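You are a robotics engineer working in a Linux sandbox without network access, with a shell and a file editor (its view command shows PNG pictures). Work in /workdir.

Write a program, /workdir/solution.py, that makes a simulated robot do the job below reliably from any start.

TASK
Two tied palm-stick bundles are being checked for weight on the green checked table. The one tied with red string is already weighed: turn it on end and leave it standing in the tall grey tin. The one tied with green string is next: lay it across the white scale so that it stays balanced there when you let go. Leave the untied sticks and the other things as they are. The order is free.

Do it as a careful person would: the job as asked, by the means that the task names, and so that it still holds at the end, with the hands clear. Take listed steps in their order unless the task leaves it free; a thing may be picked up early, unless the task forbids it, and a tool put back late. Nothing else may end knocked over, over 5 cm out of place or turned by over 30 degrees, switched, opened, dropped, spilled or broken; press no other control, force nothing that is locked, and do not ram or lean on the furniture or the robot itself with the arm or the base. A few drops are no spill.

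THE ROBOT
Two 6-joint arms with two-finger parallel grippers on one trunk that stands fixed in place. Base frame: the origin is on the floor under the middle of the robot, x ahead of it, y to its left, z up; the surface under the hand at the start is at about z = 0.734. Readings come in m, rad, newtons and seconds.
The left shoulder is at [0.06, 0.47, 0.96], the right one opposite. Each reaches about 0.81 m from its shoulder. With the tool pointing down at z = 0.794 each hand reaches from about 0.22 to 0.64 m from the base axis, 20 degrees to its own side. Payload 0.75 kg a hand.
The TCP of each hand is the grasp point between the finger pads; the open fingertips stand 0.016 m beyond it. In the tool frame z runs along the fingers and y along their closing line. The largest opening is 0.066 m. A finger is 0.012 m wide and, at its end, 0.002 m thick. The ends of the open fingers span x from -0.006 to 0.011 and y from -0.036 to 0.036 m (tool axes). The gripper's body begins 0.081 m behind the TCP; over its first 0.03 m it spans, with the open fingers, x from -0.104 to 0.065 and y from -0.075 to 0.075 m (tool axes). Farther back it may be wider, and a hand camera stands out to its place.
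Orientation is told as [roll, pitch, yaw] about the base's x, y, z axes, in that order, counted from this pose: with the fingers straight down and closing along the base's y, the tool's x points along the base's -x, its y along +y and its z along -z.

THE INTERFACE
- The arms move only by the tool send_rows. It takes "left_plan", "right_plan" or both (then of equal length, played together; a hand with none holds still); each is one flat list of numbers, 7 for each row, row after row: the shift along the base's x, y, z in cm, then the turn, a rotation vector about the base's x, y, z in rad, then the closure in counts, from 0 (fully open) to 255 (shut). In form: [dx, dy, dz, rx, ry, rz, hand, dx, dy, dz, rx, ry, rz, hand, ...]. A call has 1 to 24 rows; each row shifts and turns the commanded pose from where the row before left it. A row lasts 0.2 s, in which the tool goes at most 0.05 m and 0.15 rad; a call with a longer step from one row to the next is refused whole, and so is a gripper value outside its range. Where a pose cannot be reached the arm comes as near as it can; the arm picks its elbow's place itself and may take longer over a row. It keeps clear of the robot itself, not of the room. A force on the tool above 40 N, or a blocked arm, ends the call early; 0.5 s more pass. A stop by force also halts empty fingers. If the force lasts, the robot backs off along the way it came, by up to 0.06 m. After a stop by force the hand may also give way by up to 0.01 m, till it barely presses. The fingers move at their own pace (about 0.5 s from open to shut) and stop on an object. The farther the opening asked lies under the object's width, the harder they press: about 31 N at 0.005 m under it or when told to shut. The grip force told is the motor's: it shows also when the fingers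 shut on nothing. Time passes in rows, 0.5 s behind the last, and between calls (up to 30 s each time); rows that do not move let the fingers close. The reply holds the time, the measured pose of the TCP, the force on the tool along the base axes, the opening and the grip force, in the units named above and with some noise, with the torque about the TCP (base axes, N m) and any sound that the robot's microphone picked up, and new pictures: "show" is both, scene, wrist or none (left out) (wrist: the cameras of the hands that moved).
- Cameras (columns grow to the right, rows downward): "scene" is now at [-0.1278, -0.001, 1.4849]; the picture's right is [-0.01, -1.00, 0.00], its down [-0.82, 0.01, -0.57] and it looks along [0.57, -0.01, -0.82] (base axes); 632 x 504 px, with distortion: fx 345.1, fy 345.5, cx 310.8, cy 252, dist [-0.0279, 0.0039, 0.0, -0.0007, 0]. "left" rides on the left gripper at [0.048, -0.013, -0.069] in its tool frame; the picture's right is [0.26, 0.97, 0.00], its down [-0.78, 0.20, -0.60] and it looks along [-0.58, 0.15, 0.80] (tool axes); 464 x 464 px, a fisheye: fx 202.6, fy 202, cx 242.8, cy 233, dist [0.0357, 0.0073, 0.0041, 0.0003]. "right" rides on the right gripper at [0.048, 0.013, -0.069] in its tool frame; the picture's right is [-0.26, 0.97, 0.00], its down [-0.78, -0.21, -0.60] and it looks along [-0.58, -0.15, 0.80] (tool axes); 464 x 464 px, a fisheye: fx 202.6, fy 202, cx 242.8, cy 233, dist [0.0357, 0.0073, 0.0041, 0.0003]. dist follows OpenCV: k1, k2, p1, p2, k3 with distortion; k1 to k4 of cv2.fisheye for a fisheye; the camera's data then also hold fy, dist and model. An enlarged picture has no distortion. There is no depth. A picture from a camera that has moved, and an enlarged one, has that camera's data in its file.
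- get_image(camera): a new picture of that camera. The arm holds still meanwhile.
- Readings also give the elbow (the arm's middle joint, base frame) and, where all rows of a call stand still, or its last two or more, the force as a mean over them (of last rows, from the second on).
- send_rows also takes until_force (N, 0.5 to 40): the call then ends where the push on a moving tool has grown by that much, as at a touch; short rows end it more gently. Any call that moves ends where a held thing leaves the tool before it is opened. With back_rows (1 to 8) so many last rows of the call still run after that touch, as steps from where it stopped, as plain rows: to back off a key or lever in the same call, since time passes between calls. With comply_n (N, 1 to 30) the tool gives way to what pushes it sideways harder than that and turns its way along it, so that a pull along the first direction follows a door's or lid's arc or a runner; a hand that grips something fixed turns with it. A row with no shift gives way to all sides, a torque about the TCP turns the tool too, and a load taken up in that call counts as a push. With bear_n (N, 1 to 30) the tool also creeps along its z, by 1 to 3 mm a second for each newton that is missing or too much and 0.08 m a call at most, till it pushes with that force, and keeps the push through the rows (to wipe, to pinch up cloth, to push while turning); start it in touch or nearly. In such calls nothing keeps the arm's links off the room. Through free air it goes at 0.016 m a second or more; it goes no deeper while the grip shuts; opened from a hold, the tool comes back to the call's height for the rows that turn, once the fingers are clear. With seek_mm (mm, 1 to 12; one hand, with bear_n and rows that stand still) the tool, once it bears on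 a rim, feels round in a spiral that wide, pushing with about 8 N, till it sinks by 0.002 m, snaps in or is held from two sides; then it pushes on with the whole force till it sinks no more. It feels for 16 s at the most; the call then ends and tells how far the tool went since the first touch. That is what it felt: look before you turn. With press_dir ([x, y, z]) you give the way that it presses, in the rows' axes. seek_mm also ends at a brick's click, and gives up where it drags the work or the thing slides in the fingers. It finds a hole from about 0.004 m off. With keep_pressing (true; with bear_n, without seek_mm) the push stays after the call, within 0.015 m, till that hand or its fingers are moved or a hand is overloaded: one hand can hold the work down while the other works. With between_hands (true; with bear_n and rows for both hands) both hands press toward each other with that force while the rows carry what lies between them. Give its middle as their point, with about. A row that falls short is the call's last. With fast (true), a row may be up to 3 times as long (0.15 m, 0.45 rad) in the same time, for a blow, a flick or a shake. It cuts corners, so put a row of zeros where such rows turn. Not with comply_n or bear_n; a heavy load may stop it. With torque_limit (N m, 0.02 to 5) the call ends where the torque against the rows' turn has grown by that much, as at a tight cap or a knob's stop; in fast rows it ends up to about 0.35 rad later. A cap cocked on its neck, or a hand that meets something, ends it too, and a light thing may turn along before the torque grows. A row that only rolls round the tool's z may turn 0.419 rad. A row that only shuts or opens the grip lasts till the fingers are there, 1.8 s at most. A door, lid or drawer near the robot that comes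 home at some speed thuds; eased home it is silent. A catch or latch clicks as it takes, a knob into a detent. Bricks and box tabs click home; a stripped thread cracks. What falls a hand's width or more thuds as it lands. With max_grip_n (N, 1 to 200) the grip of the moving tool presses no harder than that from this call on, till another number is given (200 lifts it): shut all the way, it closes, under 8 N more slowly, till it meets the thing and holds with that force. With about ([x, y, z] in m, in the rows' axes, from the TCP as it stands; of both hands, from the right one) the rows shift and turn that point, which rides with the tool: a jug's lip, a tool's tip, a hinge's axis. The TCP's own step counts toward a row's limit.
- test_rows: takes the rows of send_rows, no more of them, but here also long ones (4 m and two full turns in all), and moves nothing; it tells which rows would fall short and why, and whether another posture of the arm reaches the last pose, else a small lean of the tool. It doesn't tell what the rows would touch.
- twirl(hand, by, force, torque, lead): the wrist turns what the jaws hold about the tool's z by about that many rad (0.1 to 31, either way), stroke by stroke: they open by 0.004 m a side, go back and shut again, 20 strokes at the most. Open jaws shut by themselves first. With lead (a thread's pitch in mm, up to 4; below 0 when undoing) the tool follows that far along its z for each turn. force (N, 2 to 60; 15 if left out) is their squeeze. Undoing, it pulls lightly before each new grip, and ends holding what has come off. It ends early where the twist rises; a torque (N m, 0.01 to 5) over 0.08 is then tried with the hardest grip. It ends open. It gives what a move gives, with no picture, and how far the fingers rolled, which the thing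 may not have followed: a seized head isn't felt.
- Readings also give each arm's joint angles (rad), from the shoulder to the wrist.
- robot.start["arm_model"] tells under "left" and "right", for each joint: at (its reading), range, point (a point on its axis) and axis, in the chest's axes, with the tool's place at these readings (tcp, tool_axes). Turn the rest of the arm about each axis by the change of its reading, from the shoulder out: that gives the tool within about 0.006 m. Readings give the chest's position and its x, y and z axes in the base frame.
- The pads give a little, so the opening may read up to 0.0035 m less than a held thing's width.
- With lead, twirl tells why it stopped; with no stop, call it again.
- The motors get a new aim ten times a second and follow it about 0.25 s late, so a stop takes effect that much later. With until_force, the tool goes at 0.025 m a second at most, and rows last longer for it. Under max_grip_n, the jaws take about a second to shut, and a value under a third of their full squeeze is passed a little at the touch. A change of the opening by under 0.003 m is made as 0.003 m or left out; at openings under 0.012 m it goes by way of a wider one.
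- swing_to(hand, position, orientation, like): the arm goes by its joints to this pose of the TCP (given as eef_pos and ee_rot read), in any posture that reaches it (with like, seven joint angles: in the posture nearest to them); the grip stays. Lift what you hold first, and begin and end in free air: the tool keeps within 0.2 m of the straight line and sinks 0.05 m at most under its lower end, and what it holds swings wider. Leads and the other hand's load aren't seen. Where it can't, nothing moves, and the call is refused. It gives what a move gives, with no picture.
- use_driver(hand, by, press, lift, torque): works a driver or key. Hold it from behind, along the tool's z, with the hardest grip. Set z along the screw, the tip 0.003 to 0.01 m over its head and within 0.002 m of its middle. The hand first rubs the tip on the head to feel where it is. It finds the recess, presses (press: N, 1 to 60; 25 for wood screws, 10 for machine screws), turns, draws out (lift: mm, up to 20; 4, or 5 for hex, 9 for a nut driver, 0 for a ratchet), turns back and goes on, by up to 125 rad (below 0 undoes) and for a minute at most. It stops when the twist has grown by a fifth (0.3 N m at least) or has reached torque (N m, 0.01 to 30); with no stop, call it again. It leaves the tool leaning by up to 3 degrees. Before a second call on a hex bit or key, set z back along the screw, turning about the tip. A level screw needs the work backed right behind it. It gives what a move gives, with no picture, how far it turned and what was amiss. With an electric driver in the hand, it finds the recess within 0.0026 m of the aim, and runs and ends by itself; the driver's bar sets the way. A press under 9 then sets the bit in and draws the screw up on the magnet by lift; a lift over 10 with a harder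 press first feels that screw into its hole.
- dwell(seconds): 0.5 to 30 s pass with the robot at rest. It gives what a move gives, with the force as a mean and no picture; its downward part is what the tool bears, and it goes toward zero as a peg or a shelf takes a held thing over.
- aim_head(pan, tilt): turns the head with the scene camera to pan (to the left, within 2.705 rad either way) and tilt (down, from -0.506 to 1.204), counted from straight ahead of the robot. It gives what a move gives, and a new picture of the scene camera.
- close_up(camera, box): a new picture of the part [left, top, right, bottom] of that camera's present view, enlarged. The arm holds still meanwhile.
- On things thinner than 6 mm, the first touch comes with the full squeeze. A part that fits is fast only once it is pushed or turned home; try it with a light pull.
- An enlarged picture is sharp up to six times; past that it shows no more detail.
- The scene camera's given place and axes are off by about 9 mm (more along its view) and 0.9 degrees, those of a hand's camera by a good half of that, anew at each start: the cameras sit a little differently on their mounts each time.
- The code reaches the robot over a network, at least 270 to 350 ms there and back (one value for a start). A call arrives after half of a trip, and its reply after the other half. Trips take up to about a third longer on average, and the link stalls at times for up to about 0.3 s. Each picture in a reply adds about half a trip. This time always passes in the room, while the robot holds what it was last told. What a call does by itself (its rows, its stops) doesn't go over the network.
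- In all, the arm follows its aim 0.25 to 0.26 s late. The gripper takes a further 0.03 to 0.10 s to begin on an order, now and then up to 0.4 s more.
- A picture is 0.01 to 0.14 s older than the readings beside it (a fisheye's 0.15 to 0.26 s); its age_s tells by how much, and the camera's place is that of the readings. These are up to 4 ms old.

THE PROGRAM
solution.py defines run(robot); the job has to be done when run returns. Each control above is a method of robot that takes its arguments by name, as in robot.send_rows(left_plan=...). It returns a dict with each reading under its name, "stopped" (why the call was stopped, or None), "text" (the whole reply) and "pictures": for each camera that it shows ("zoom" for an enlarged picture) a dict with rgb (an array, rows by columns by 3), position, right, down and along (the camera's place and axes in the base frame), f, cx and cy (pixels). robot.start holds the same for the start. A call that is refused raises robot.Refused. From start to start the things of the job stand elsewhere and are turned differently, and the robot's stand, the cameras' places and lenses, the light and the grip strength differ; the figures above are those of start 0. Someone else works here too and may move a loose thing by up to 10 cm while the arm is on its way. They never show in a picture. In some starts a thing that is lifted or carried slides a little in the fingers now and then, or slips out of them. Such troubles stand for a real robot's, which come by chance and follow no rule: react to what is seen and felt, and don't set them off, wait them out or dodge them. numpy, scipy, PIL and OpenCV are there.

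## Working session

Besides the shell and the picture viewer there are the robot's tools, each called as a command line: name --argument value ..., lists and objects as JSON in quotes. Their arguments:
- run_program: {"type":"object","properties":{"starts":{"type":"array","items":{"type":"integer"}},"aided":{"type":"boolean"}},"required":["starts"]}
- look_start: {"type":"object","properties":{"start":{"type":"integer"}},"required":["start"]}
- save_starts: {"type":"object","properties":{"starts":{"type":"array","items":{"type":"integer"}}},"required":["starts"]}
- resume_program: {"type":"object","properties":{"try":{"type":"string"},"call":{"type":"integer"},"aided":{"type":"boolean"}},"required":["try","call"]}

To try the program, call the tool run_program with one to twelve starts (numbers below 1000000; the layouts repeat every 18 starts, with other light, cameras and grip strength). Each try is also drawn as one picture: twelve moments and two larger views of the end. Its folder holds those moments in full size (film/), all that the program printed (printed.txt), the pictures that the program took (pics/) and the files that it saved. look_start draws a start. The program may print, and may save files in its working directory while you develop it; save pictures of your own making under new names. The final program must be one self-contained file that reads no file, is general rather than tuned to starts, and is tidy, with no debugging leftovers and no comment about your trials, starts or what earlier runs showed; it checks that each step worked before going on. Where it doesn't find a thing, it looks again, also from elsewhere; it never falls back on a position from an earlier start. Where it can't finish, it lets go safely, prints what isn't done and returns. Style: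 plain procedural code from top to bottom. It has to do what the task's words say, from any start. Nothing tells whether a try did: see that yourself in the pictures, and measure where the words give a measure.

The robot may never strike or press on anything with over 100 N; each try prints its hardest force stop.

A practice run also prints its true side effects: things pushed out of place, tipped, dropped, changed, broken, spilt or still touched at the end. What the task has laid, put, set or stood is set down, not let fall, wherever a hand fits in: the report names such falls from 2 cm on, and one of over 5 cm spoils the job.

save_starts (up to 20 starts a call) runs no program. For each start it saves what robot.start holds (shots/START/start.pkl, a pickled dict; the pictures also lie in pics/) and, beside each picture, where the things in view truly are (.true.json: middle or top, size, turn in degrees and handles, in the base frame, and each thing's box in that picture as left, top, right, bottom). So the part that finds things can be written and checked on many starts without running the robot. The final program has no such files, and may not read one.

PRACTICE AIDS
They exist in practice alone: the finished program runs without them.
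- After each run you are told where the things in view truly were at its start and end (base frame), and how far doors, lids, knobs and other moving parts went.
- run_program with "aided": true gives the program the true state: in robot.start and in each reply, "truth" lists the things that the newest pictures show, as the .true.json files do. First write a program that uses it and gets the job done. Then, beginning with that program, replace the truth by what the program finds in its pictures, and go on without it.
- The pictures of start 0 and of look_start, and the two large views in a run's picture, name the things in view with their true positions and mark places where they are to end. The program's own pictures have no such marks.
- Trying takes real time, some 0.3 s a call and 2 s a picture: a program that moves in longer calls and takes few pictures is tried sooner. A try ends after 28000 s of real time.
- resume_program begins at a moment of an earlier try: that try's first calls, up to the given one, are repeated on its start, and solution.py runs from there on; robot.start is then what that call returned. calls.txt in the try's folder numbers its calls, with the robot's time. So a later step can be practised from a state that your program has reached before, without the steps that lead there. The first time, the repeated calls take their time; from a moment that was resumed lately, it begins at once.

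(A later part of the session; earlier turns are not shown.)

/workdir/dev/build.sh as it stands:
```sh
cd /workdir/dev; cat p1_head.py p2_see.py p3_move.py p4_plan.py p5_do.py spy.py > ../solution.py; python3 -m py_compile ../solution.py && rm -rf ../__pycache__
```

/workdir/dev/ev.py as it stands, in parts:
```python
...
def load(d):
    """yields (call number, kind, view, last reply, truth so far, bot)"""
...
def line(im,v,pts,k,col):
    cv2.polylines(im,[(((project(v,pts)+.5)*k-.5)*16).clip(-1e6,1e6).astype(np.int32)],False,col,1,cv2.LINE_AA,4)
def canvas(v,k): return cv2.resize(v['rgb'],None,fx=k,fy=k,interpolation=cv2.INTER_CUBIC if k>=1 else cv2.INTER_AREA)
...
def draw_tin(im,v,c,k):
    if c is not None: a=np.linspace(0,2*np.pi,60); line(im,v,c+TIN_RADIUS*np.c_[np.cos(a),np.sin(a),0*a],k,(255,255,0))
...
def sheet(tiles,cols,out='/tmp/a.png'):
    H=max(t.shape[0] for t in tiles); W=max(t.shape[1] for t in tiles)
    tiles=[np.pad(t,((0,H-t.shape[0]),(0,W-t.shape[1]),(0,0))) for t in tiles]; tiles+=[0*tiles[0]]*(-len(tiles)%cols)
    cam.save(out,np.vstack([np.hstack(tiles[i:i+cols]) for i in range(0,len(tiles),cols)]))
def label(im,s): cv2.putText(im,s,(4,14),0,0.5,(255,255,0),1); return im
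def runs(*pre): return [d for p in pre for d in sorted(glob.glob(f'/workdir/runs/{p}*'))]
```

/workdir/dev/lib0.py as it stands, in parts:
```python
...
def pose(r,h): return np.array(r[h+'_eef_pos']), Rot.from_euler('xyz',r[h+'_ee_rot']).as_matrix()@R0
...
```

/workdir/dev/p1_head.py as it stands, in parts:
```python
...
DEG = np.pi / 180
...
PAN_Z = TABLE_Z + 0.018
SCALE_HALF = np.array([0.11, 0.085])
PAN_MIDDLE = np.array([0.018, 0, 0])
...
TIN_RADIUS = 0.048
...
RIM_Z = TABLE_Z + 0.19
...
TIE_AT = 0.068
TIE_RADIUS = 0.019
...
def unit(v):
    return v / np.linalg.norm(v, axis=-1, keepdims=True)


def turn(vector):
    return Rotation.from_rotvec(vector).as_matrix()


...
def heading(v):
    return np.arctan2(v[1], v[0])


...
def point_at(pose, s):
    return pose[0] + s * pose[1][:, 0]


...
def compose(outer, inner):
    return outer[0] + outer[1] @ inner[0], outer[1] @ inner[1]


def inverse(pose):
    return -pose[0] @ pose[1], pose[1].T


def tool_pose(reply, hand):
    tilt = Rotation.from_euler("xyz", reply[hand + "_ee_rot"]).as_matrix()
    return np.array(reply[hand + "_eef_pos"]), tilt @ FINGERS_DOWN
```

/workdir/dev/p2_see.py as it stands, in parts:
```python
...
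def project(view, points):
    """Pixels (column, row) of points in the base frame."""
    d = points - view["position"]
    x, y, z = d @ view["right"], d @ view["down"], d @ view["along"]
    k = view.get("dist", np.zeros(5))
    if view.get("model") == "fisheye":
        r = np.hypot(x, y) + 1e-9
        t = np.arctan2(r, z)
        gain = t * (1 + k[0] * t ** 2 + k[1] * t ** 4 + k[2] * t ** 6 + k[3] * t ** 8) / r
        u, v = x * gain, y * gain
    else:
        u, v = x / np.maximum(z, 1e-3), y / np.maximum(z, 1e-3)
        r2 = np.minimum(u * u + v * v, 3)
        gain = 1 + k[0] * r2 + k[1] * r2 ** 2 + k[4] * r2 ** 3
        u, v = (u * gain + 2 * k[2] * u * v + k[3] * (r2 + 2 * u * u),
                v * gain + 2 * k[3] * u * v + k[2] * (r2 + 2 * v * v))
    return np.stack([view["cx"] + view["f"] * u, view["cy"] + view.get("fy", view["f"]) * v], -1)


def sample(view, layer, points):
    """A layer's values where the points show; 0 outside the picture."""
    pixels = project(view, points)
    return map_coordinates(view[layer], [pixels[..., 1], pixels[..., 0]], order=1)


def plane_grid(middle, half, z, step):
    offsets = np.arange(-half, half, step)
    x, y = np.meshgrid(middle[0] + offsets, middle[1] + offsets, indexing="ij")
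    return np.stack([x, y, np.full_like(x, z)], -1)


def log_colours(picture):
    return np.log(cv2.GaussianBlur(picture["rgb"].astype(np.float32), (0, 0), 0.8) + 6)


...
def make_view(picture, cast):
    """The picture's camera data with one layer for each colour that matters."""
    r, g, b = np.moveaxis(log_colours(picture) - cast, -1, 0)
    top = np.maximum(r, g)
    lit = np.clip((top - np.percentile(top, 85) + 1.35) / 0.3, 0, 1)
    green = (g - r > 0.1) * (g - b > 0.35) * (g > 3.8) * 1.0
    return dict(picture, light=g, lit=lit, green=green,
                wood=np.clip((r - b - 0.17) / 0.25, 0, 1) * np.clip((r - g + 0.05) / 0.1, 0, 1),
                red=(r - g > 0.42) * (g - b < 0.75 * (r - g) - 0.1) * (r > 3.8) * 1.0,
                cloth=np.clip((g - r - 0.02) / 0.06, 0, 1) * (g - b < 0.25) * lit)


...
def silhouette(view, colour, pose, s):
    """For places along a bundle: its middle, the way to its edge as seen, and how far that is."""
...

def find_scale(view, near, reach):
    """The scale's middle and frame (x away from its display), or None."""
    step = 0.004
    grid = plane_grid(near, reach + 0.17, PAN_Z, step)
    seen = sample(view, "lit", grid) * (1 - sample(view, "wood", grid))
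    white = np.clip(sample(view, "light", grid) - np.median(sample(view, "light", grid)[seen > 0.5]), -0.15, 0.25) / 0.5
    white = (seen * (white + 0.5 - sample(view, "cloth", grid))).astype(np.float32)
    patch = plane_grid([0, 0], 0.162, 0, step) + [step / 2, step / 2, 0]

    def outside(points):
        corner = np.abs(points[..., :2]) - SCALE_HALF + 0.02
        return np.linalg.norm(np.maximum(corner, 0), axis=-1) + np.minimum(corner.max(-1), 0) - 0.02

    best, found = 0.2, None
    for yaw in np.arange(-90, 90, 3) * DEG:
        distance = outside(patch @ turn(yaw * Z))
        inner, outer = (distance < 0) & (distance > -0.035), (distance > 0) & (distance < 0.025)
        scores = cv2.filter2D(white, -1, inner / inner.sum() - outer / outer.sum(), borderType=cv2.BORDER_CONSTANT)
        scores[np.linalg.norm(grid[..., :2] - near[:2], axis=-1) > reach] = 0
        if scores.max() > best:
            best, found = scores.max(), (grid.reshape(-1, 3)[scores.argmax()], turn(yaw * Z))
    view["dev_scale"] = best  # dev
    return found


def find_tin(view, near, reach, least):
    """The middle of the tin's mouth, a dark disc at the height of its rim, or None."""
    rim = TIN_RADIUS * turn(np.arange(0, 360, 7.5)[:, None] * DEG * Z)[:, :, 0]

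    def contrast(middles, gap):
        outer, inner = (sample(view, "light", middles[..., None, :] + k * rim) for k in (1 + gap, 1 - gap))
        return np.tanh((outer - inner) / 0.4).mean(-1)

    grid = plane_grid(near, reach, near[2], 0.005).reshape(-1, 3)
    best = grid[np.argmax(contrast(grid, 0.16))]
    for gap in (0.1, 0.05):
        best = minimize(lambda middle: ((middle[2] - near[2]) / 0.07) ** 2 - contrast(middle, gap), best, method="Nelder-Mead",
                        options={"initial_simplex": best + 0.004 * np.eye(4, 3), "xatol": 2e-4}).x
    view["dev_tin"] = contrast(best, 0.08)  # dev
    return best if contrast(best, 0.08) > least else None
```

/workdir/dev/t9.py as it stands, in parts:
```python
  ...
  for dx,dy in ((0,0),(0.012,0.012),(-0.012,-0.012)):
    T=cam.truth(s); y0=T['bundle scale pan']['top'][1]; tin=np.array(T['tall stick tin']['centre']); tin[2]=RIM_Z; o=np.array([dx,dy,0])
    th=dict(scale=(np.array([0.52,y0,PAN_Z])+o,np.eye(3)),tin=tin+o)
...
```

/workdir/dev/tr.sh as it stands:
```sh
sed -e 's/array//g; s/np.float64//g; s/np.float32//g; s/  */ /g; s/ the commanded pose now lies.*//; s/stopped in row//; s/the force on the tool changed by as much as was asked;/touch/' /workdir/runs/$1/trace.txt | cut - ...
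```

View /tmp/a.png

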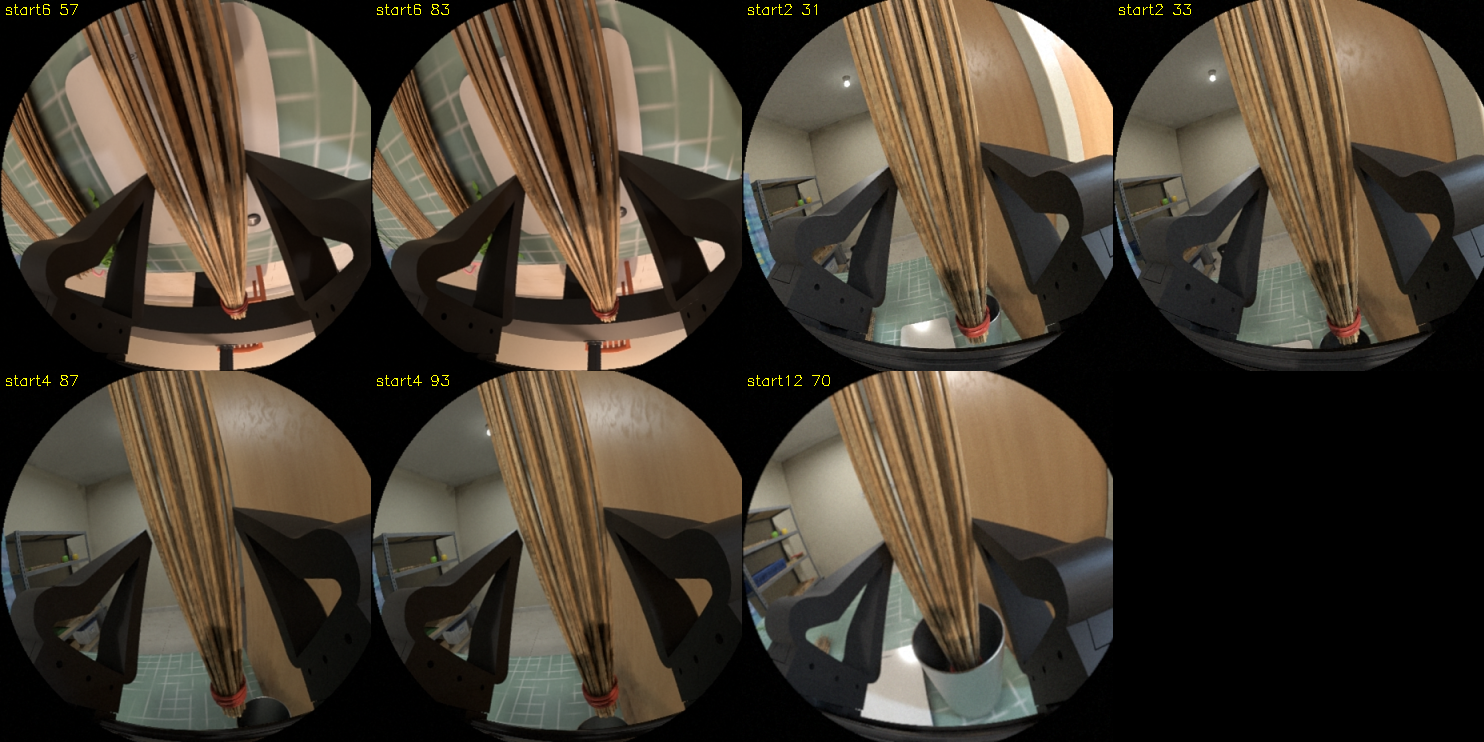

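```bash
cd /workdir/dev; cat > t10.py <<'E'
from ev import *
# in-hand history of the red bundle: time, width, tool z-axis height, true centre in the read tool frame
for d in runs(*sys.argv[1:]):
    L=pickle.load(open(d+'/log.pkl','rb')); out=[]; k=0; shut=False
    for name,kw,r in L:
        if name=='send_rows' and 'right_plan' in kw:
            now=kw['right_plan'][6]>0
            if shut and not now:
                if k<3: print(d[-11:],' '.join(out))
                out=[]; k+=1
            if now and not shut: t0=r['clock']
            shut=now
        if name=='get_image' and shut and kw['camera']=='right':
            t=[t for t in r.get('truth',[]) if t['name'].startswith('red')]
            p,R=tool_pose(r,'right')
            out.append('| %.0fs w%.1f'%(r['clock']-t0,r['right_grip_width']*1000)+('' if not t else ' %s'%((t[0]['centre']-p)@R*1000).round().astype(int)))
E
python3 t10.py 009 006 | sed 's/  */ /g'
python3 - <<'E'
from ev import *
tiles=[]
for run,want in (('009_start6',(57,83)),('009_start2',(25,31)),('009_start4',(55,87)),('009_start12',(55,66))):
    for n,kind,v,T,bot in load(runs(run)[0]):
        if n in want:
            r,g,b=np.moveaxis(log_colours(v)-bot['cast']['right'],-1,0); box=np.s_[355:445,245:335]
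            a=v['rgb'][box]; m=np.dstack([np.clip((r-g)[box]*250,0,255)]*3).astype(np.uint8); q=np.dstack([v['red'][box]*255]*3).astype(np.uint8)
            tiles.append(label(cv2.resize(np.vstack([a,m,q]),None,fx=1.9,fy=1.9),'%s %d'%(run[4:],n)))
sheet(tiles,8)
E
```

```text
Traceback (most recent call last):
  File "/workdir/dev/t10.py", line 15, in <module>
    p,R=tool_pose(r,'right')
        ~~~~~~~~~^^^^^^^^^^^
  File "<string>", line 96, in tool_pose
KeyError: 'right_ee_rot'
```

View /tmp/a.png

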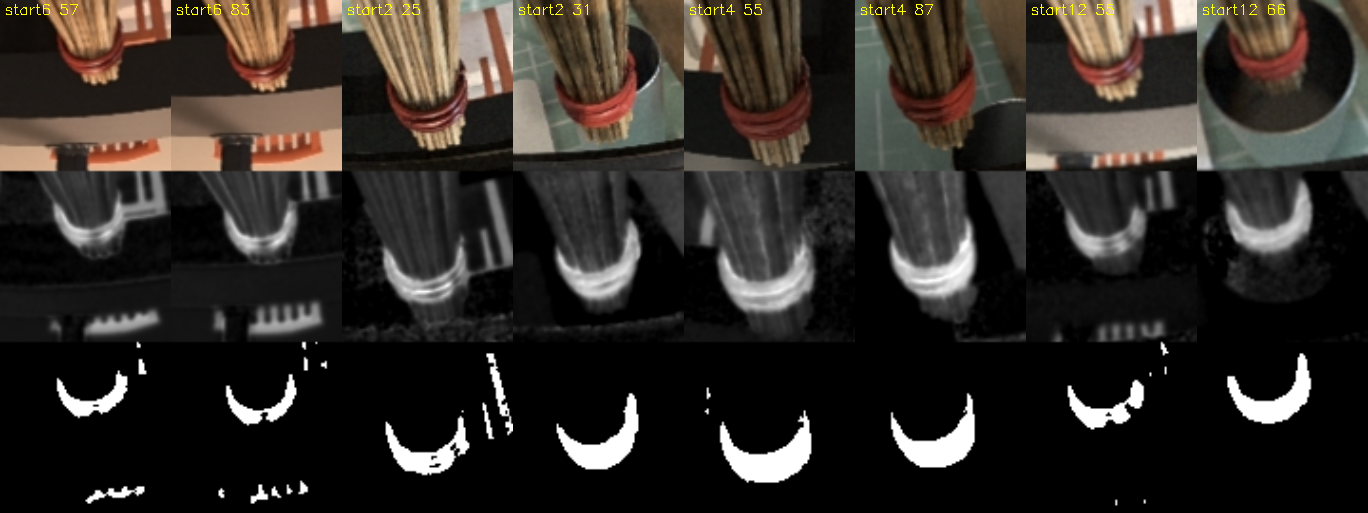

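```bash
cd /workdir/dev; sed -i "s/p,R=tool_pose(r,'right')/p,R=tool_pose(last,'right')/; s/(r\['clock'\]-t0,r\['right_grip_width'\]/(last['clock']-t0,last['right_grip_width']/; s/            now=kw\['right_plan'\]\[6\]>0/            last=r; now=kw['right_plan'][6]>0/" t10.py; python3 t10.py 009 006 | sed 's/  */ /g'
```

```text
009_start12 | 3s w51.3 [ 1 -5 -4] | 5s w51.3 [-19 7 7] | 8s w51.3 [-2 -5 0]
009_start12 | 3s w51.3 [-8 -6 0] | 9s w50.3 [-5 -3 -3] | 11s w50.0 [-2 -2 -1] | 14s w49.6 [-3 -1 -2] | 16s w49.6 [-5 1 -1] | 18s w49.6 [ 2 4 -1] | 20s w49.0 [ 1 6 -1]
009_start12 | 3s w51.3 [-4 -6 0] | 10s w50.7 [-6 -2 -2] | 11s w50.7 [-6 -3 -5] | 13s w50.7 [-7 0 -2] | 15s w50.0 [-4 -3 -1]
/009_start2 | 3s w50.8 [ 1 -1 0] | 9s w50.2 [ 17 -11 -4] | 11s w50.2 [17 -9 -3] | 13s w50.2 [ 18 -14 -1]
/009_start2 | 3s w50.2 [ 5 -3 3] | 9s w49.8 [ 21 -10 -1] | 11s w49.8 [20 -9 0] | 13s w49.8 [ 21 -14 0]
/009_start2 | 3s w27.7 [ 39 61 108] | 5s w23.8 [75 59 65] | 9s w23.4 [88 45 49]
/009_start4 | 3s w50.3 [10 -6 12]
/009_start4 | 3s w50.3 [ 9 -6 11] | 10s w50.3 [ 22 -16 2] | 13s w50.3 [ 21 -17 3] | 16s w50.3 [ 20 -19 3]
/009_start4 | 3s w50.5 [ 9 -6 11] | 10s w50.3 [ 19 -17 1] | 13s w49.8 [ 23 -16 1] | 16s w49.8 [ 20 -18 3]
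/009_start6 | 4s w52.8 [-12 6 1] | 6s w52.4 [-9 10 4] | 9s w51.9 [-5 10 7]
/009_start6 | 4s w53.9 [-25 5 3]
/009_start6 | 3s w54.1 [-24 4 -4]
/006_start0 | 0s w47.7 [33 3 17] | 3s w47.7 [33 4 22] | 10s w48.1 [24 7 34] | 14s w47.7 [26 5 32]
/006_start0 | 0s w49.6 [21 4 16] | 3s w49.6 [21 4 15] | 8s w49.6 [17 7 24] | 10s w49.6 [17 6 23] | 13s w49.6 [18 5 23] | 15s w49.6 [19 5 23] | 18s w49.6 [20 5 22]
```

```bash
cd /workdir; sh dev/tr.sh 009_start2 125 | sed -n '/^#67 slid/,/^#98 stand/p' | cut -c1-125 | sed 's/ q \[.*//' ; sh dev/tr.sh 009_start2 125 | sed -n '/^#98 stand/,/^#192/p' | grep -E "held|survey|follow" | cut -c1-125
```

```text
#67 slid -0.0004 [-1. -0.9] pitch 16.0
 #68 right t 104.2 to [ 0.409 -0.265 1.234] err [2 1 3] F [-3 -2 1] w 0.0498
 #69 right t 107.6 to [ 0.508 -0.097 0.978] err [-1 1 -3] [-1.2 -0.3 -0.2] F [-19 -16 -7] w 0.0495
 #70 right t 110.2 to [ 0.574 -0.096 0.813] err [-4 -3 -4] [-0.2 1.1 -0.3] F [-21 -16 1] w 0.0495
 #71 right t 111.2 to [ 0.574 -0.096 0.813] err [ 0 0 -1] [0.5 0.1 0. ] F [-21 -16 2] w 0.0495
 #72 right t 112.6 to [ 0.588 -0.092 0.79 ] err [0 0 2] F [-26 -19 1] w 0.0495
 #73 right t 115.8 to [ 0.588 -0.092 0.778] err [3 2 1] F [-2 1 9] w 0.0495
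 #75 right t 118.6 to [ 0.573 -0.094 0.824] err [ -2 -8 -31] F [25 18 -7] w 0.066
 #76 right t 120.0 to [ 0.573 -0.094 0.824] err [-1 -2 -4] F [-1 -1 -8] w 0.066
 #77 right t 121.8 to [ 0.511 -0.094 0.979] err [9 6 4] F [ 2 0 -7] w 0.066
 #78 right t 124.4 to [ 0.23 -0.088 1.13 ] err [-1 6 14] [-0.3 -1.8 0.1] F [ 1 1 -8] w 0.066
 #79 right t 126.6 to [ 0.23 -0.33 1.13] err [ 3 1 13] [ 2. -0.3 -1. ] F [8 7 7] w 0.066
#81 survey head s(([ 0.484, -0.098, 0.758]), 0) t[ 0.4583 -0.2681 0.9237] r(([ 0.358, -0.114, 0.757]), 6) g(([0.261, 0.074, 0
#81 lay red right [0.2419 0.4887 0.0814] [-0.0038 -0.0003 0.0001]
 #82 right t 131.1 to [ 0.23 -0.092 1.13 ] err [-5 -9 2] [-0.4 0.4 0.4] F [ -2 -14 -8] w 0.066
 #83 right t 133.7 to [ 0.515 -0.092 0.97 ] err [-5 2 0] [ 0.1 0.1 -0.2] F [-15 -13 -3] w 0.066
#84 sight (([ 0.5857, -0.0825, 0.7567]), (1.5), ([ 0.0186, -0.0792, 0.0013]))
 #85 right t 135.6 to [ 0.542 -0.086 0.87 ] err [-1 -2 -4] [-0.1 0.2 0.3] F [-16 -14 2] w 0.066
#86 sight (([ 0.5775, -0.0911, 0.7558]), (0.9), ([ 0.0571, -0.0103, 0.002 ]))
 #87 right t 137.3 to [ 0.56 -0.095 0.805] err [-1 -1 0] [ 0.2 0.3 -0.1] F [-15 -14 4] w 0.066
#88 sight (([ 0.5636, -0.0938, 0.7563]), (0.3), ([ 0.0858, -0.0099, 0.0031]))
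#88 off -0.0019
 #89 right t 139.3 to [ 0.564 -0.094 0.772] err [1 0 2] F [-16 -14 6] w 0.066
 #90 right t 142.5 to [ 0.564 -0.094 0.76 ] err [ 2 1 14] F [-13 -10 10] w 0.066
 #92 right t 145.2 to [ 0.549 -0.097 0.819] err [ 0 -6 -29] F [18 16 -8] w 0.066
 #93 right t 146.4 to [ 0.549 -0.097 0.819] err [-3 0 -4] F [ 0 -1 -9] w 0.066
 #94 right t 148.2 to [ 0.487 -0.097 0.974] err [8 7 4] F [ 1 1 -8] w 0.066
 #95 right t 150.6 to [ 0.23 -0.09 1.13] err [ 1 9 13] [-0.5 -1.7 0.2] F [ 2 2 -8] w 0.066
 #96 right t 152.8 to [ 0.23 -0.33 1.13] err [ 0 -6 14] [ 1.7 -0.3 -1. ] F [8 8 8] w 0.066
#98 survey head s(([ 0.484, -0.098, 0.758]), 0) t[ 0.4585 -0.2682 0.9235] r(([ 0.359, -0.115, 0.757]), 6) g(([0.261, 0.073, 0
#98 stand [0.23 0.2793 0.2618]
#117 survey head s(([ 0.484, -0.098, 0.758]), 0) t[ 0.4585 -0.2683 0.9235] r(([ 0.359, -0.115, 0.757]), 6) g(([0.26 , 0.074, 
#137 survey head s(([ 0.484, -0.098, 0.758]), 0) t[ 0.4582 -0.2681 0.9238] r(([ 0.358, -0.115, 0.757]), 6) g(([0.261, 0.074, 
#155 survey head s(([ 0.484, -0.102, 0.758]), 0) t[ 0.4585 -0.2682 0.9235] r(([ 0.358, -0.115, 0.757]), 6) g(([0.261, 0.074, 
#174 survey head s(([ 0.484, -0.102, 0.758]), 0) t[ 0.4583 -0.2681 0.9236] r(([ 0.356, -0.113, 0.757]), 4) g(([0.261, 0.074, 
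#192 survey head s(([ 0.484, -0.102, 0.758]), 0) t[ 0.4583 -0.2682 0.9237] r(([ 0.355, -0.113, 0.757]), 4) g(([0.261, 0.074, 
```

View /workdir/runs/009_start2/film.png

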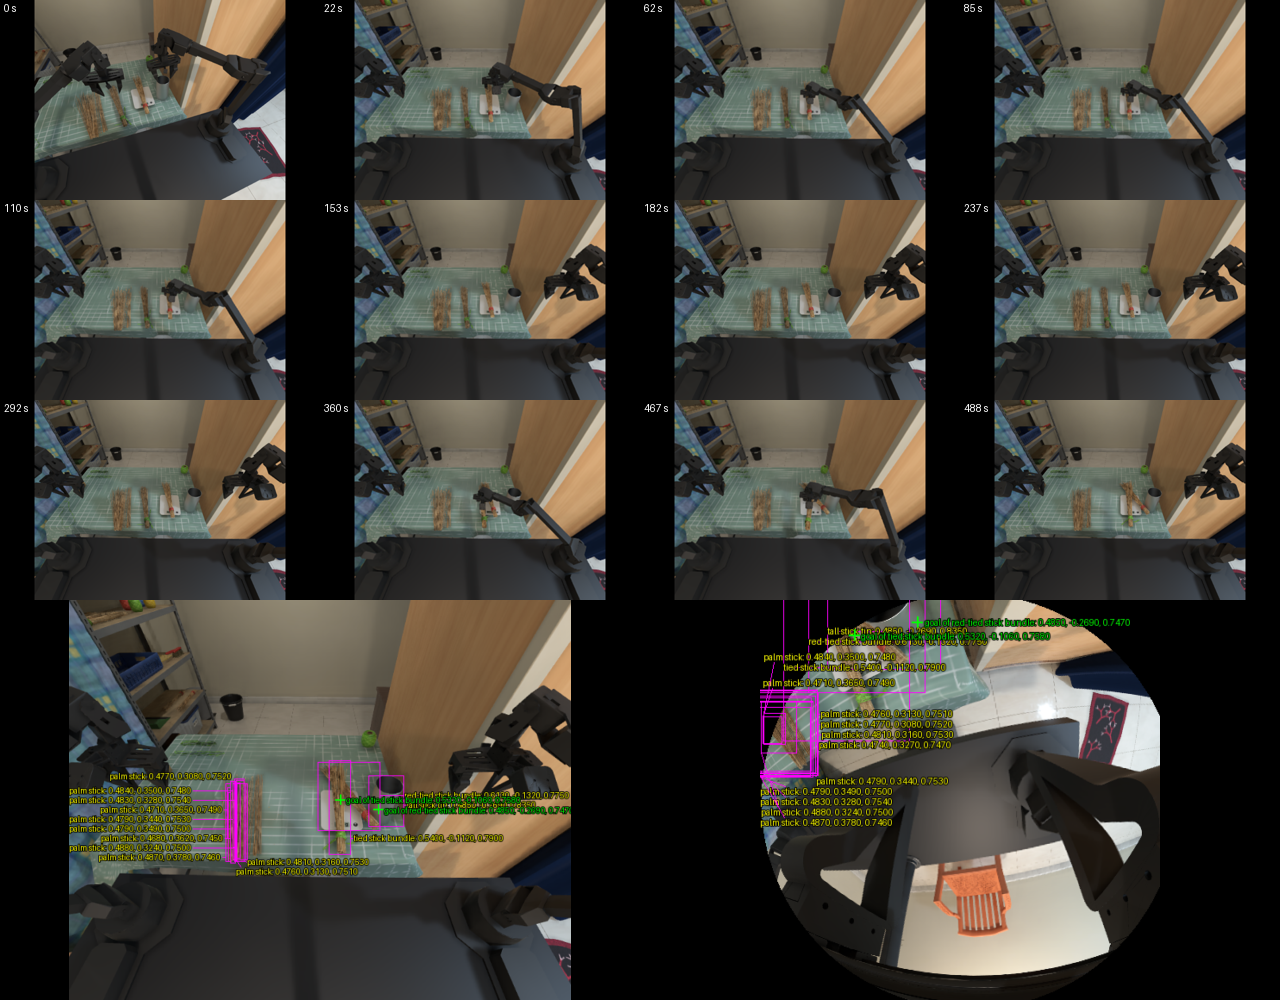

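```bash
cd /workdir/dev; python3 - <<'E'
s=open('p2_see.py').read()
a=s.index('def find_scale'); b=s.index('def find_tin')
s=s[:a]+'''def find_scale(view, near, reach):
    """The scale's middle and frame (x away from its display), or None."""
    step = 0.004
    grid = plane_grid(near, reach + 0.17, PAN_Z, step)
    seen = (sample(view, "lit", grid) * (1 - sample(view, "wood", grid))).astype(np.float32)
    white = np.clip(sample(view, "light", grid) - np.median(sample(view, "light", grid)[seen > 0.5]), -0.15, 0.25) / 0.5
    white = (seen * (white + 0.5 - sample(view, "cloth", grid))).astype(np.float32)
    patch = plane_grid([0, 0], 0.162, 0, step) + [step / 2, step / 2, 0]

    def outside(points):
        corner = np.abs(points[..., :2]) - SCALE_HALF + 0.02
        return np.linalg.norm(np.maximum(corner, 0), axis=-1) + np.minimum(corner.max(-1), 0) - 0.02

    def mean(layer, band):
        return cv2.filter2D(layer, -1, band / band.sum(), borderType=cv2.BORDER_CONSTANT)

    best, found = 0.1, None
    for yaw in np.arange(-90, 90, 3) * DEG:
        distance = outside(patch @ turn(yaw * Z))
        inner, outer = (distance < 0) & (distance > -BAND), (distance > 0) & (distance < BAND)
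        scores = mean(white - PEN * seen, inner) - mean(white + PEN * seen, outer)
        scores[np.linalg.norm(grid[..., :2] - near[:2], axis=-1) > reach] = 0
        if scores.max() > best:
            best, found = scores.max(), (grid.reshape(-1, 3)[scores.argmax()], turn(yaw * Z))
    view["dev_scale"] = best  # dev
    return found


'''+s[b:]
open('p2_see.py','w').write(s)
E
cat > t11.py <<'E'
from ev import *
import ev
data=[]
for d in runs(*sys.argv[1:]):
    L=pickle.load(open(d+'/log.pkl','rb')); N={}; n=0
    for name,kw,r in L:
        if name=='note':
            if kw['tag']=='scale': N[n]=r
        elif name!='start': n+=1
    for n,kind,v,T,bot in load(d):
        if n in N: data.append((d[-8:],n,kind,v,np.array(T['bundle scale pan']['top'])-PAN_MIDDLE,N[n][0]))
for name,n,kind,v,true,old in data:
    out='%s %3d %s h%.2f old %s'%(name,n,kind[0],v['position'][2]-PAN_Z,old and (((old[0]-true)[:2]*1000).round().astype(int),old[1]))
    for ev.PEN,ev.BAND in ((0,0.025),(0.2,0.025),(0.35,0.025),(0.2,0.015)):
        f=find_scale(v,true+[0.013,-0.011,0],0.13)
        out+=' | %s %.2f'%(f and '%4.0f %3.0f %2.0f'%(*((f[0]-true)[:2]*1000),heading(f[1][:,0])/DEG),v['dev_scale'])
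    print(out.replace('array',''))
E
python3 t11.py 006 009
```

```text
6_start0  81 l h0.17 old (([-14,  35]), np.float64(-3.0)) |  -15  29 -3 0.55 |   13  89 87 0.29 |   13  89 87 0.11 |  -11  29 -3 0.21
6_start0  83 l h0.21 old (([18, 19]), np.float64(0.0)) |   21  17  0 0.53 |   21  17  0 0.32 |   21  17  0 0.15 |   17  21 -3 0.31
6_start0  85 l h0.17 old (([18, 15]), np.float64(0.0)) |   17  17 -3 0.51 |   17  17 -3 0.27 | None 0.10 |   17  21 -3 0.23
_start12  22 r h0.17 old (([ 0, -8]), -3) |   -3  -7 -3 0.48 |   -3  -7 -3 0.28 |   -3  -7 -3 0.14 |    1  -7 -3 0.30
_start12  24 r h0.18 old (([52,  0]), 0) |   33  -3  0 0.59 |   33  -3  0 0.32 |   33  -3  0 0.13 |   33  -3  0 0.23
_start12  27 r h0.16 old (([  4, -12]), -3) |    1 -11 -3 0.55 |    1 -11 -3 0.33 |    1 -11 -3 0.16 |    1 -11 -3 0.35
9_start2 206 l h0.16 old (([60, -3]), 24) |   41  -7 24 0.41 |   37  -7 21 0.21 | None 0.10 |   29  -3 18 0.14
9_start2 210 l h0.20 old (([-4,  5]), 0) |   -7   5  0 0.38 |   -7   5  0 0.21 | None 0.10 |   -7   5  0 0.25
9_start2 213 l h0.16 old (([-4,  9]), 3) |   -3   9  3 0.65 |   -3   9  3 0.42 |   -3   9  3 0.26 |   -3   9  3 0.43
9_start2 241 r h0.20 old (([-6, 12]), 0) |   -3  13  0 0.40 |   -3  13  0 0.24 |   -3  13  0 0.11 |   -3  13  0 0.23
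9_start2 243 r h0.14 old (([18, 32]), 84) |   17  33 87 0.36 |  -11   9 -3 0.18 | None 0.10 |  -11   9  0 0.19
9_start2 246 r h0.13 old (([-6,  0]), 6) |    1   5  3 0.32 |   49   5 -3 0.18 | None 0.10 |   49   5 -3 0.20
9_start2 274 r h0.14 old (([70, 24]), -87) |   73  25 -84 0.21 | None 0.10 | None 0.10 | None 0.10
9_start2 278 r h0.19 old (([-2, 12]), -3) | -115 -11 -45 0.25 |   -3  13 -3 0.10 | None 0.10 |   -3  13 -3 0.11
9_start2 280 r h0.12 old (([-2,  8]), -6) |   -3   5 -6 0.38 |   -3   5 -6 0.21 | None 0.10 |   -3   5 -3 0.21
9_start2 310 r h0.14 old (([-34,  12]), -12) |  -11   5 -3 0.28 |  -11   5 -3 0.13 | None 0.10 |   -7   5 -3 0.12
9_start2 312 r h0.18 old (([-6,  4]), -6) |   -7   5 -6 0.45 |   -7   5 -6 0.27 |   -7   5 -6 0.13 |   -7   5 -6 0.30
9_start2 315 r h0.16 old (([-6,  8]), -6) |   -7   1  0 0.46 |   -7   5 -3 0.28 |   -7   5 -3 0.15 |   -7   5 -3 0.28
9_start4  23 l h0.14 old (([ -4, -24]), 3) |   -3 -23  3 0.42 |   -3 -23  3 0.21 | None 0.10 |  -15  97  6 0.17
9_start4  25 l h0.18 old (([ 16, -40]), -87) |   13 -39 -87 0.42 |  -11 -15  0 0.21 | None 0.10 |   -7 -15  3 0.25
9_start4  28 l h0.13 old (([-12,  -8]), 6) |  -11  -7  3 0.48 |  -11  -7  3 0.25 | None 0.10 |  -11  -7  6 0.20
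9_start6  23 r h0.11 old (([ 8, -4]), 9) |    9  -7  9 0.55 |    9  -7  9 0.33 |    9  -3  9 0.16 |    9  -7  9 0.28
9_start6  25 r h0.17 old (([56, 24]), 12) |    9  13 12 0.54 |    5  13 12 0.32 |    5  13 12 0.16 |    5  13  9 0.29
9_start6  28 r h0.16 old (([12,  0]), 6) |   13   1  6 0.49 |   13   1  6 0.29 |   13   1  6 0.15 |   13   1  6 0.27
```

```bash
cd /workdir/dev; python3 - <<'E'
s=open('p2_see.py').read()
a=s.index('def find_scale')
s=s[:a]+'''def refit_by_tie(view, pose, grip):
    """The red bundle's pose after it may have slid or turned about the place where it is gripped, or None."""
    toward = unit((view["position"] - pose[0]) @ pose[1] * [0, 1, 1])
    arc = turn(np.linspace(-1.3, 1.3, 9)[:, None] * X) @ toward
    on_tie = np.vstack([(TIE_AT + ds - grip) * X + TIE_RADIUS * arc for ds in (-0.008, 0, 0.008)])
    beside = np.vstack([(TIE_AT + ds - grip) * X + 0.016 * arc for ds in (-0.04, 0.035)])
    moves = np.stack(np.meshgrid(np.linspace(-0.03, 0.03, 9), np.linspace(-0.25, 0.25, 51),
                                 np.linspace(-0.08, 0.08, 17)), -1).reshape(-1, 3)
    frames = (pose[1] @ turn(moves * [0, 1, 1])).transpose(0, 2, 1)
    on, off = (sample(view, "red", point_at(pose, grip) + (points - (moves * X)[:, None]) @ frames).mean(-1)
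               for points in (on_tie, beside))
    scores = on - off - 0.03 * (moves[:, 0] / 0.015) ** 2
    view["dev_tie"] = scores.max()  # dev
    if scores.max() < 0.35:
        return None
    move = np.average(moves, axis=0, weights=np.exp(scores / 0.04))
    view["dev_move"] = move  # dev
    frame = pose[1] @ turn(move * [0, 1, 1])
    return point_at(pose, grip) - (grip + move[0]) * frame[:, 0], frame


def find_scale(view, near, reach):
    """The scale's middle and frame (x away from its display), or None."""
    step = 0.004
    grid = plane_grid(near, reach + 0.17, PAN_Z, step)
    seen = sample(view, "lit", grid) * (1 - sample(view, "wood", grid))
    light = sample(view, "light", grid)
    white = 2 * np.clip(light - np.median(light[seen > 0.5]), -0.15, 0.25)
    white = (seen * (white + 0.5 - sample(view, "cloth", grid))).astype(np.float32)
    patch = plane_grid([0, 0], 0.162, 0, step) + [step / 2, step / 2, 0]

    def outside(points):
        corner = np.abs(points[..., :2]) - SCALE_HALF + 0.02
        return np.linalg.norm(np.maximum(corner, 0), axis=-1) + np.minimum(corner.max(-1), 0) - 0.02

    best, found = 0.6, None
    for yaw in np.arange(-90, 90, 3) * DEG:
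        distance = outside(patch @ turn(yaw * Z))
        inner, outer = (distance < 0) & (distance > -0.035), (distance > 0) & (distance < 0.025)
        scores = cv2.filter2D(white, -1, inner / inner.sum() - outer / outer.sum(), borderType=cv2.BORDER_CONSTANT)
        scores[np.linalg.norm(grid[..., :2] - near[:2], axis=-1) > reach] = 0
        if scores.max() > best:
            best, found = scores.max(), (grid.reshape(-1, 3)[scores.argmax()], turn(yaw * Z))
    view["dev_scale"] = best  # dev
    return found


def find_tin(view, near, reach, least_seen):
    """The middle of the tin's mouth, a dark disc at the height of its rim, or None.

    least_seen is the share of the rim that must show past whatever the layer "hidden" marks.
    """
    rim = TIN_RADIUS * turn(np.arange(0, 360, 5)[:, None] * DEG * Z)[:, :, 0]

    def contrast(middles, gap):
        outer, inner = (middles[..., None, :] + k * rim for k in (1 + gap, 1 - gap))
        seen = (1 - sample(view, "hidden", outer)) * (1 - sample(view, "hidden", inner))
        steps = np.tanh((sample(view, "light", outer) - sample(view, "light", inner)) / 0.4)
        return (seen * steps).mean(-1) / np.maximum(seen.mean(-1), least_seen)

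    grid = plane_grid(near, reach, near[2], 0.005).reshape(-1, 3)
    best = grid[np.argmax(contrast(grid, 0.16))]
    for gap in (0.1, 0.05):
        best = minimize(lambda middle: ((middle[2] - near[2]) / 0.07) ** 2 - contrast(middle, gap), best,
                        method="Nelder-Mead", options={"initial_simplex": best + 0.004 * np.eye(4, 3), "xatol": 2e-4}).x
    view["dev_tin"] = contrast(best, 0.08)  # dev
    return best if contrast(best, 0.08) > 0.6 else None


def hide_bundle_and_hand(view, pose, axes):
    """Mark in the view what the held red bundle and the gripper's rail cover."""
    middles, sideways, widths = silhouette(view, "red", pose, np.linspace(0, 0.3, 16))
    edge = (widths + 0.004)[:, None] * sideways
    ways = np.linspace(-1.2, 1.2, 13)[:, None]
    rail = view["position"] + np.vstack([-X + ways * Y - 0.02 * Z, (-X + ways * Y - 0.8 * Z)[::-1]]) @ axes.T
    for outline in (np.vstack([middles + edge, (middles - edge)[::-1]]), rail):
        cv2.fillPoly(view["hidden"], [project(view, outline).round().astype(np.int32)], 1)
'''
s=s.replace('return dict(picture, light=g, lit=lit, green=green,','return dict(picture, light=g, lit=lit, green=green, hidden=np.zeros(g.shape),')
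open('p2_see.py','w').write(s)
E
cat > t12.py <<'E'
from ev import *
tiles=[]; show=set(sys.argv[2].split(','))
for d in runs(*sys.argv[1].split(',')):
    L=pickle.load(open(d+'/log.pkl','rb')); N={}; n=0; k=0
    for name,kw,r in L:
        if name=='note':
            if kw['tag']=='follow': N[n]=kw['pose']
        elif name!='start': n+=1
    for n,kind,v,T,bot in load(d):
        if n in N and k<10:
            k+=1; tool=tool_pose(bot['reply'],'right'); grip=compose(inverse(N[n]),tool)[0][0]
            t0=time.time(); p=refit_by_tie(v,N[n],grip); key='%s:%d'%(d.split('start')[1],n)
            out='%7s tie %.2f'%(key,v['dev_tie'])
            if p is None: p=N[n]
            else: out+=' s %.3f%+.3f piv %4.1f yaw %4.1f true s %.3f'%(grip,v['dev_move'][0],*(v['dev_move'][1:]/DEG),0.2415+(tool[0]-T['red-tied stick bundle']['centre'])@p[1][:,0])
            out+=' th %2.0f'%(np.arcsin(tool[1][:,2]@p[1][:,0])/DEG); tin=None
            if p[1][2,0]>0.8:
                hide_bundle_and_hand(v,p,tool[1]); true=np.r_[T['tall stick tin']['centre'][:2],RIM_Z]
                out+=' butt %s'%((p[0]-true)*100).round().astype(int)
                for ls in (0.6,0.3):
                    tin=find_tin(v,true+[0.01,0.01,0],0.14,ls); out+=' | %.2f %s'%(v['dev_tin'],None if tin is None else ((tin-true)*1000).round().astype(int))
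            print(out)
            if key in show:
                v['rgb']=v['rgb'].copy(); v['rgb'][...,2]=np.minimum(255,v['rgb'][...,2]+60*v['hidden']); im=canvas(v,1.5); draw_tin(im,v,tin,1.5)
                tiles.append(label(im[400:,230:630].copy(),key))
if tiles: sheet(tiles,4)
E
python3 t12.py 009 2:29,2:31,2:33,2:67,4:87,4:90,4:93,12:70 | sed 's/  */ /g'
```

```text
 12:55 tie 0.76 s 0.254+0.000 piv -1.4 yaw 0.9 true s 0.249 th 7
 12:59 tie 0.83 s 0.253-0.004 piv -0.9 yaw 2.7 true s 0.246 th 7 butt [-3 3 8] | 0.97 [21 13 4] | 0.97 [21 13 4]
 12:61 tie 0.84 s 0.254+0.005 piv -1.0 yaw -0.6 true s 0.244 th 6 butt [3 1 6] | 0.93 [26 11 1] | 1.00 [24 13 2]
 12:64 tie 0.87 s 0.253-0.004 piv 0.3 yaw -0.2 true s 0.244 th 7 butt [2 1 4] | 0.99 [23 12 4] | 0.99 [24 12 4]
 12:66 tie 0.82 s 0.253-0.008 piv 1.1 yaw 0.0 true s 0.247 th 7 butt [ 2 1 -1] | 0.99 [20 11 6] | 0.99 [20 11 6]
 12:68 tie 0.82 s 0.253-0.014 piv 0.5 yaw 0.2 true s 0.240 th 7 butt [ 2 1 -7] | 1.00 [15 12 11] | 1.00 [15 11 11]
 12:70 tie 0.16 th 5 butt [ 2 1 -13] | 0.96 [ 8 11 16] | 0.94 [ 37 24 -14]
 12:101 tie 0.76 s 0.251+0.005 piv -2.1 yaw 0.7 true s 0.245 th 12
 12:105 tie 0.86 s 0.251-0.001 piv 0.1 yaw 0.7 true s 0.248 th 14 butt [-3 4 8] | 0.79 [26 16 4] | 0.95 [23 16 6]
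 12:107 tie 0.84 s 0.251+0.006 piv -0.1 yaw -0.6 true s 0.248 th 13 butt [-10 1 7] | 0.38 None | 0.77 [38 20 -4]
 2:25 tie 0.88 s 0.252+0.008 piv 0.1 yaw -0.3 true s 0.241 th 16
 2:29 tie 0.91 s 0.253+0.007 piv -1.9 yaw 0.1 true s 0.226 th 15 butt [-4 6 7] | 0.51 None | 0.86 [-34 20 9]
 2:31 tie 0.91 s 0.252-0.000 piv 0.2 yaw -0.2 true s 0.226 th 16 butt [-12 3 6] | 0.48 None | 0.96 [-28 9 -6]
 2:33 tie 0.88 s 0.253+0.003 piv -1.3 yaw -0.3 true s 0.225 th 15 butt [-3 -1 6] | 0.40 None | 0.80 [-17 7 -8]
 2:59 tie 0.89 s 0.248+0.002 piv 1.3 yaw -0.3 true s 0.235 th 18
 2:63 tie 0.86 s 0.248+0.005 piv -3.0 yaw 0.1 true s 0.222 th 16 butt [-4 6 7] | 0.50 None | 0.78 [-29 13 -2]
 2:65 tie 0.91 s 0.248+0.003 piv -0.1 yaw 0.1 true s 0.222 th 16 butt [-13 3 6] | 0.48 None | 0.95 [-28 9 -5]
 2:67 tie 0.88 s 0.248+0.004 piv -1.3 yaw -1.0 true s 0.222 th 16 butt [-3 1 6] | 0.48 None | 0.94 [-21 8 -4]
 4:55 tie 0.98 s 0.235+0.003 piv 4.6 yaw 2.3 true s 0.228 th 21
 4:83 tie 0.95 s 0.236+0.004 piv 1.4 yaw 0.6 true s 0.229 th 17
 4:87 tie 0.92 s 0.236+0.007 piv -0.4 yaw -0.1 true s 0.220 th 18 butt [-1 6 8] | 0.35 None | 0.69 [ 0 13 -21]
 4:90 tie 0.97 s 0.237+0.003 piv -1.0 yaw -0.1 true s 0.220 th 18 butt [-8 2 7] | 0.64 [-4 16 -8] | 0.94 [ -5 14 -12]
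 4:93 tie 0.95 s 0.237+0.008 piv -1.3 yaw -1.0 true s 0.221 th 17 butt [2 0 7] | 0.15 None | 0.19 None
 4:121 tie 0.98 s 0.238+0.002 piv 1.8 yaw 0.5 true s 0.230 th 18
 4:125 tie 0.90 s 0.238+0.009 piv 0.8 yaw 0.8 true s 0.223 th 19 butt [-2 6 7] | 0.38 None | 0.38 None
 4:128 tie 1.00 s 0.239+0.003 piv -0.3 yaw -0.2 true s 0.220 th 20 butt [-9 2 7] | 0.55 None | 0.94 [-10 16 -5]
 4:131 tie 0.93 s 0.239+0.005 piv -0.8 yaw -1.0 true s 0.221 th 19 butt [2 0 7] | 0.15 None | 0.22 None
 4:161 tie 0.99 s 0.236+0.003 piv 1.4 yaw -0.1 true s 0.228 th 18
 6:57 tie 0.77 s 0.258+0.001 piv -5.2 yaw 0.5 true s 0.266 th 6
 6:83 tie 0.75 s 0.256+0.005 piv -6.2 yaw 0.1 true s 0.266 th 5
 6:109 tie 0.73 s 0.255+0.002 piv -6.5 yaw 0.2 true s 0.267 th 4
 6:136 tie 0.74 s 0.256-0.001 piv -5.8 yaw 0.5 true s 0.267 th 5
 6:165 tie 0.78 s 0.253-0.002 piv -6.1 yaw 0.5 true s 0.263 th 4
 6:192 tie 0.75 s 0.254+0.001 piv -5.7 yaw 0.6 true s 0.265 th 5
 6:218 tie 0.74 s 0.255+0.005 piv -5.7 yaw 0.6 true s 0.265 th 6
```

View /tmp/a.png

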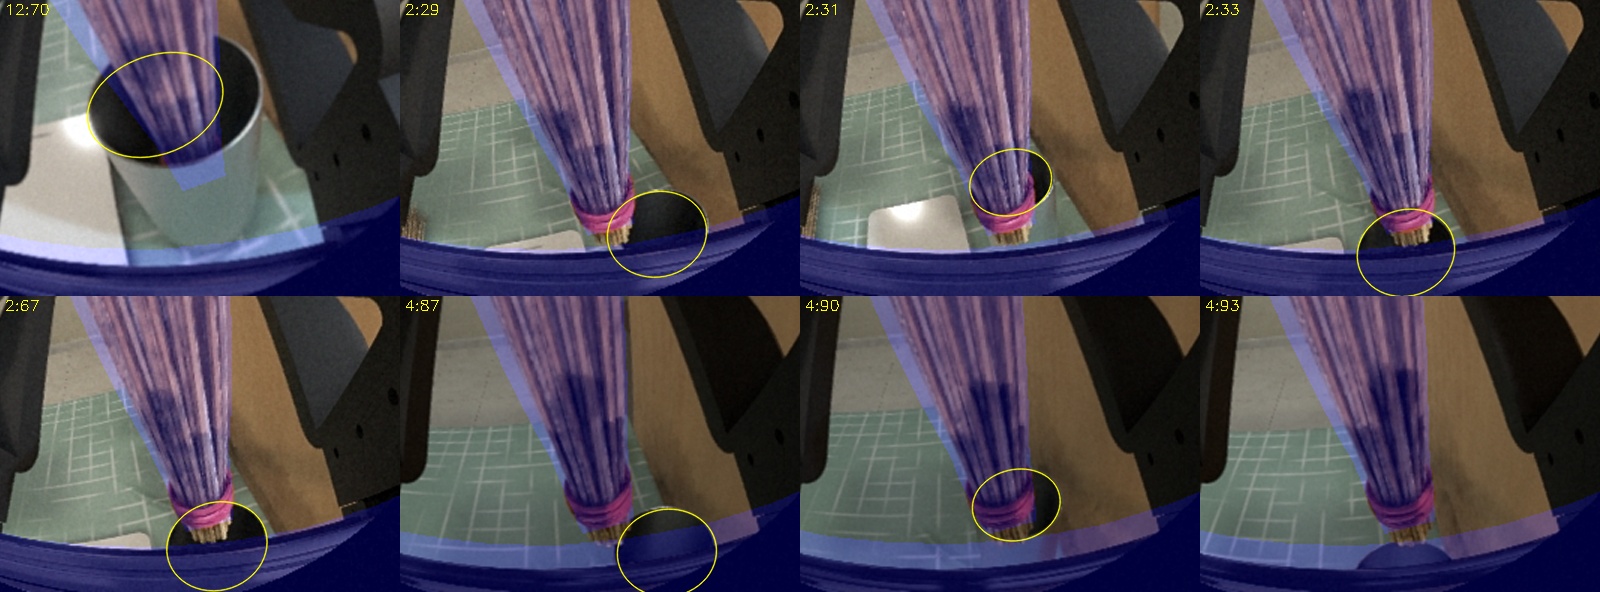

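```bash
cd /workdir/dev; python3 - <<'E'
from ev import *
# plate's front edge: triangulate from head and hand pictures
d=runs('009_start12')[0]; L=pickle.load(open(d+'/log.pkl','rb'))
head=[r for n,k,r in L if n=='aim_head'][0]['pictures']['scene']
V={n:v for n,kind,v,T,bot in load(d) if n in (11,43,45,55)}
tiles=[]
for name,v in [('head',head)]+list(V.items())[1:]:
    im=canvas(v,0.9)
    for (x,z),c in (((0.15,0.833),(255,0,0)),((0.2,0.833),(255,255,0)),((0.28,0.74),(0,255,255))):
        line(im,v,np.linspace([x,-0.3,z],[x,0.3,z],30),0.9,c)
    tiles.append(label(im,str(name)))
sheet(tiles[:2]+tiles[3:],3)
E
```

```text
(no output)
```

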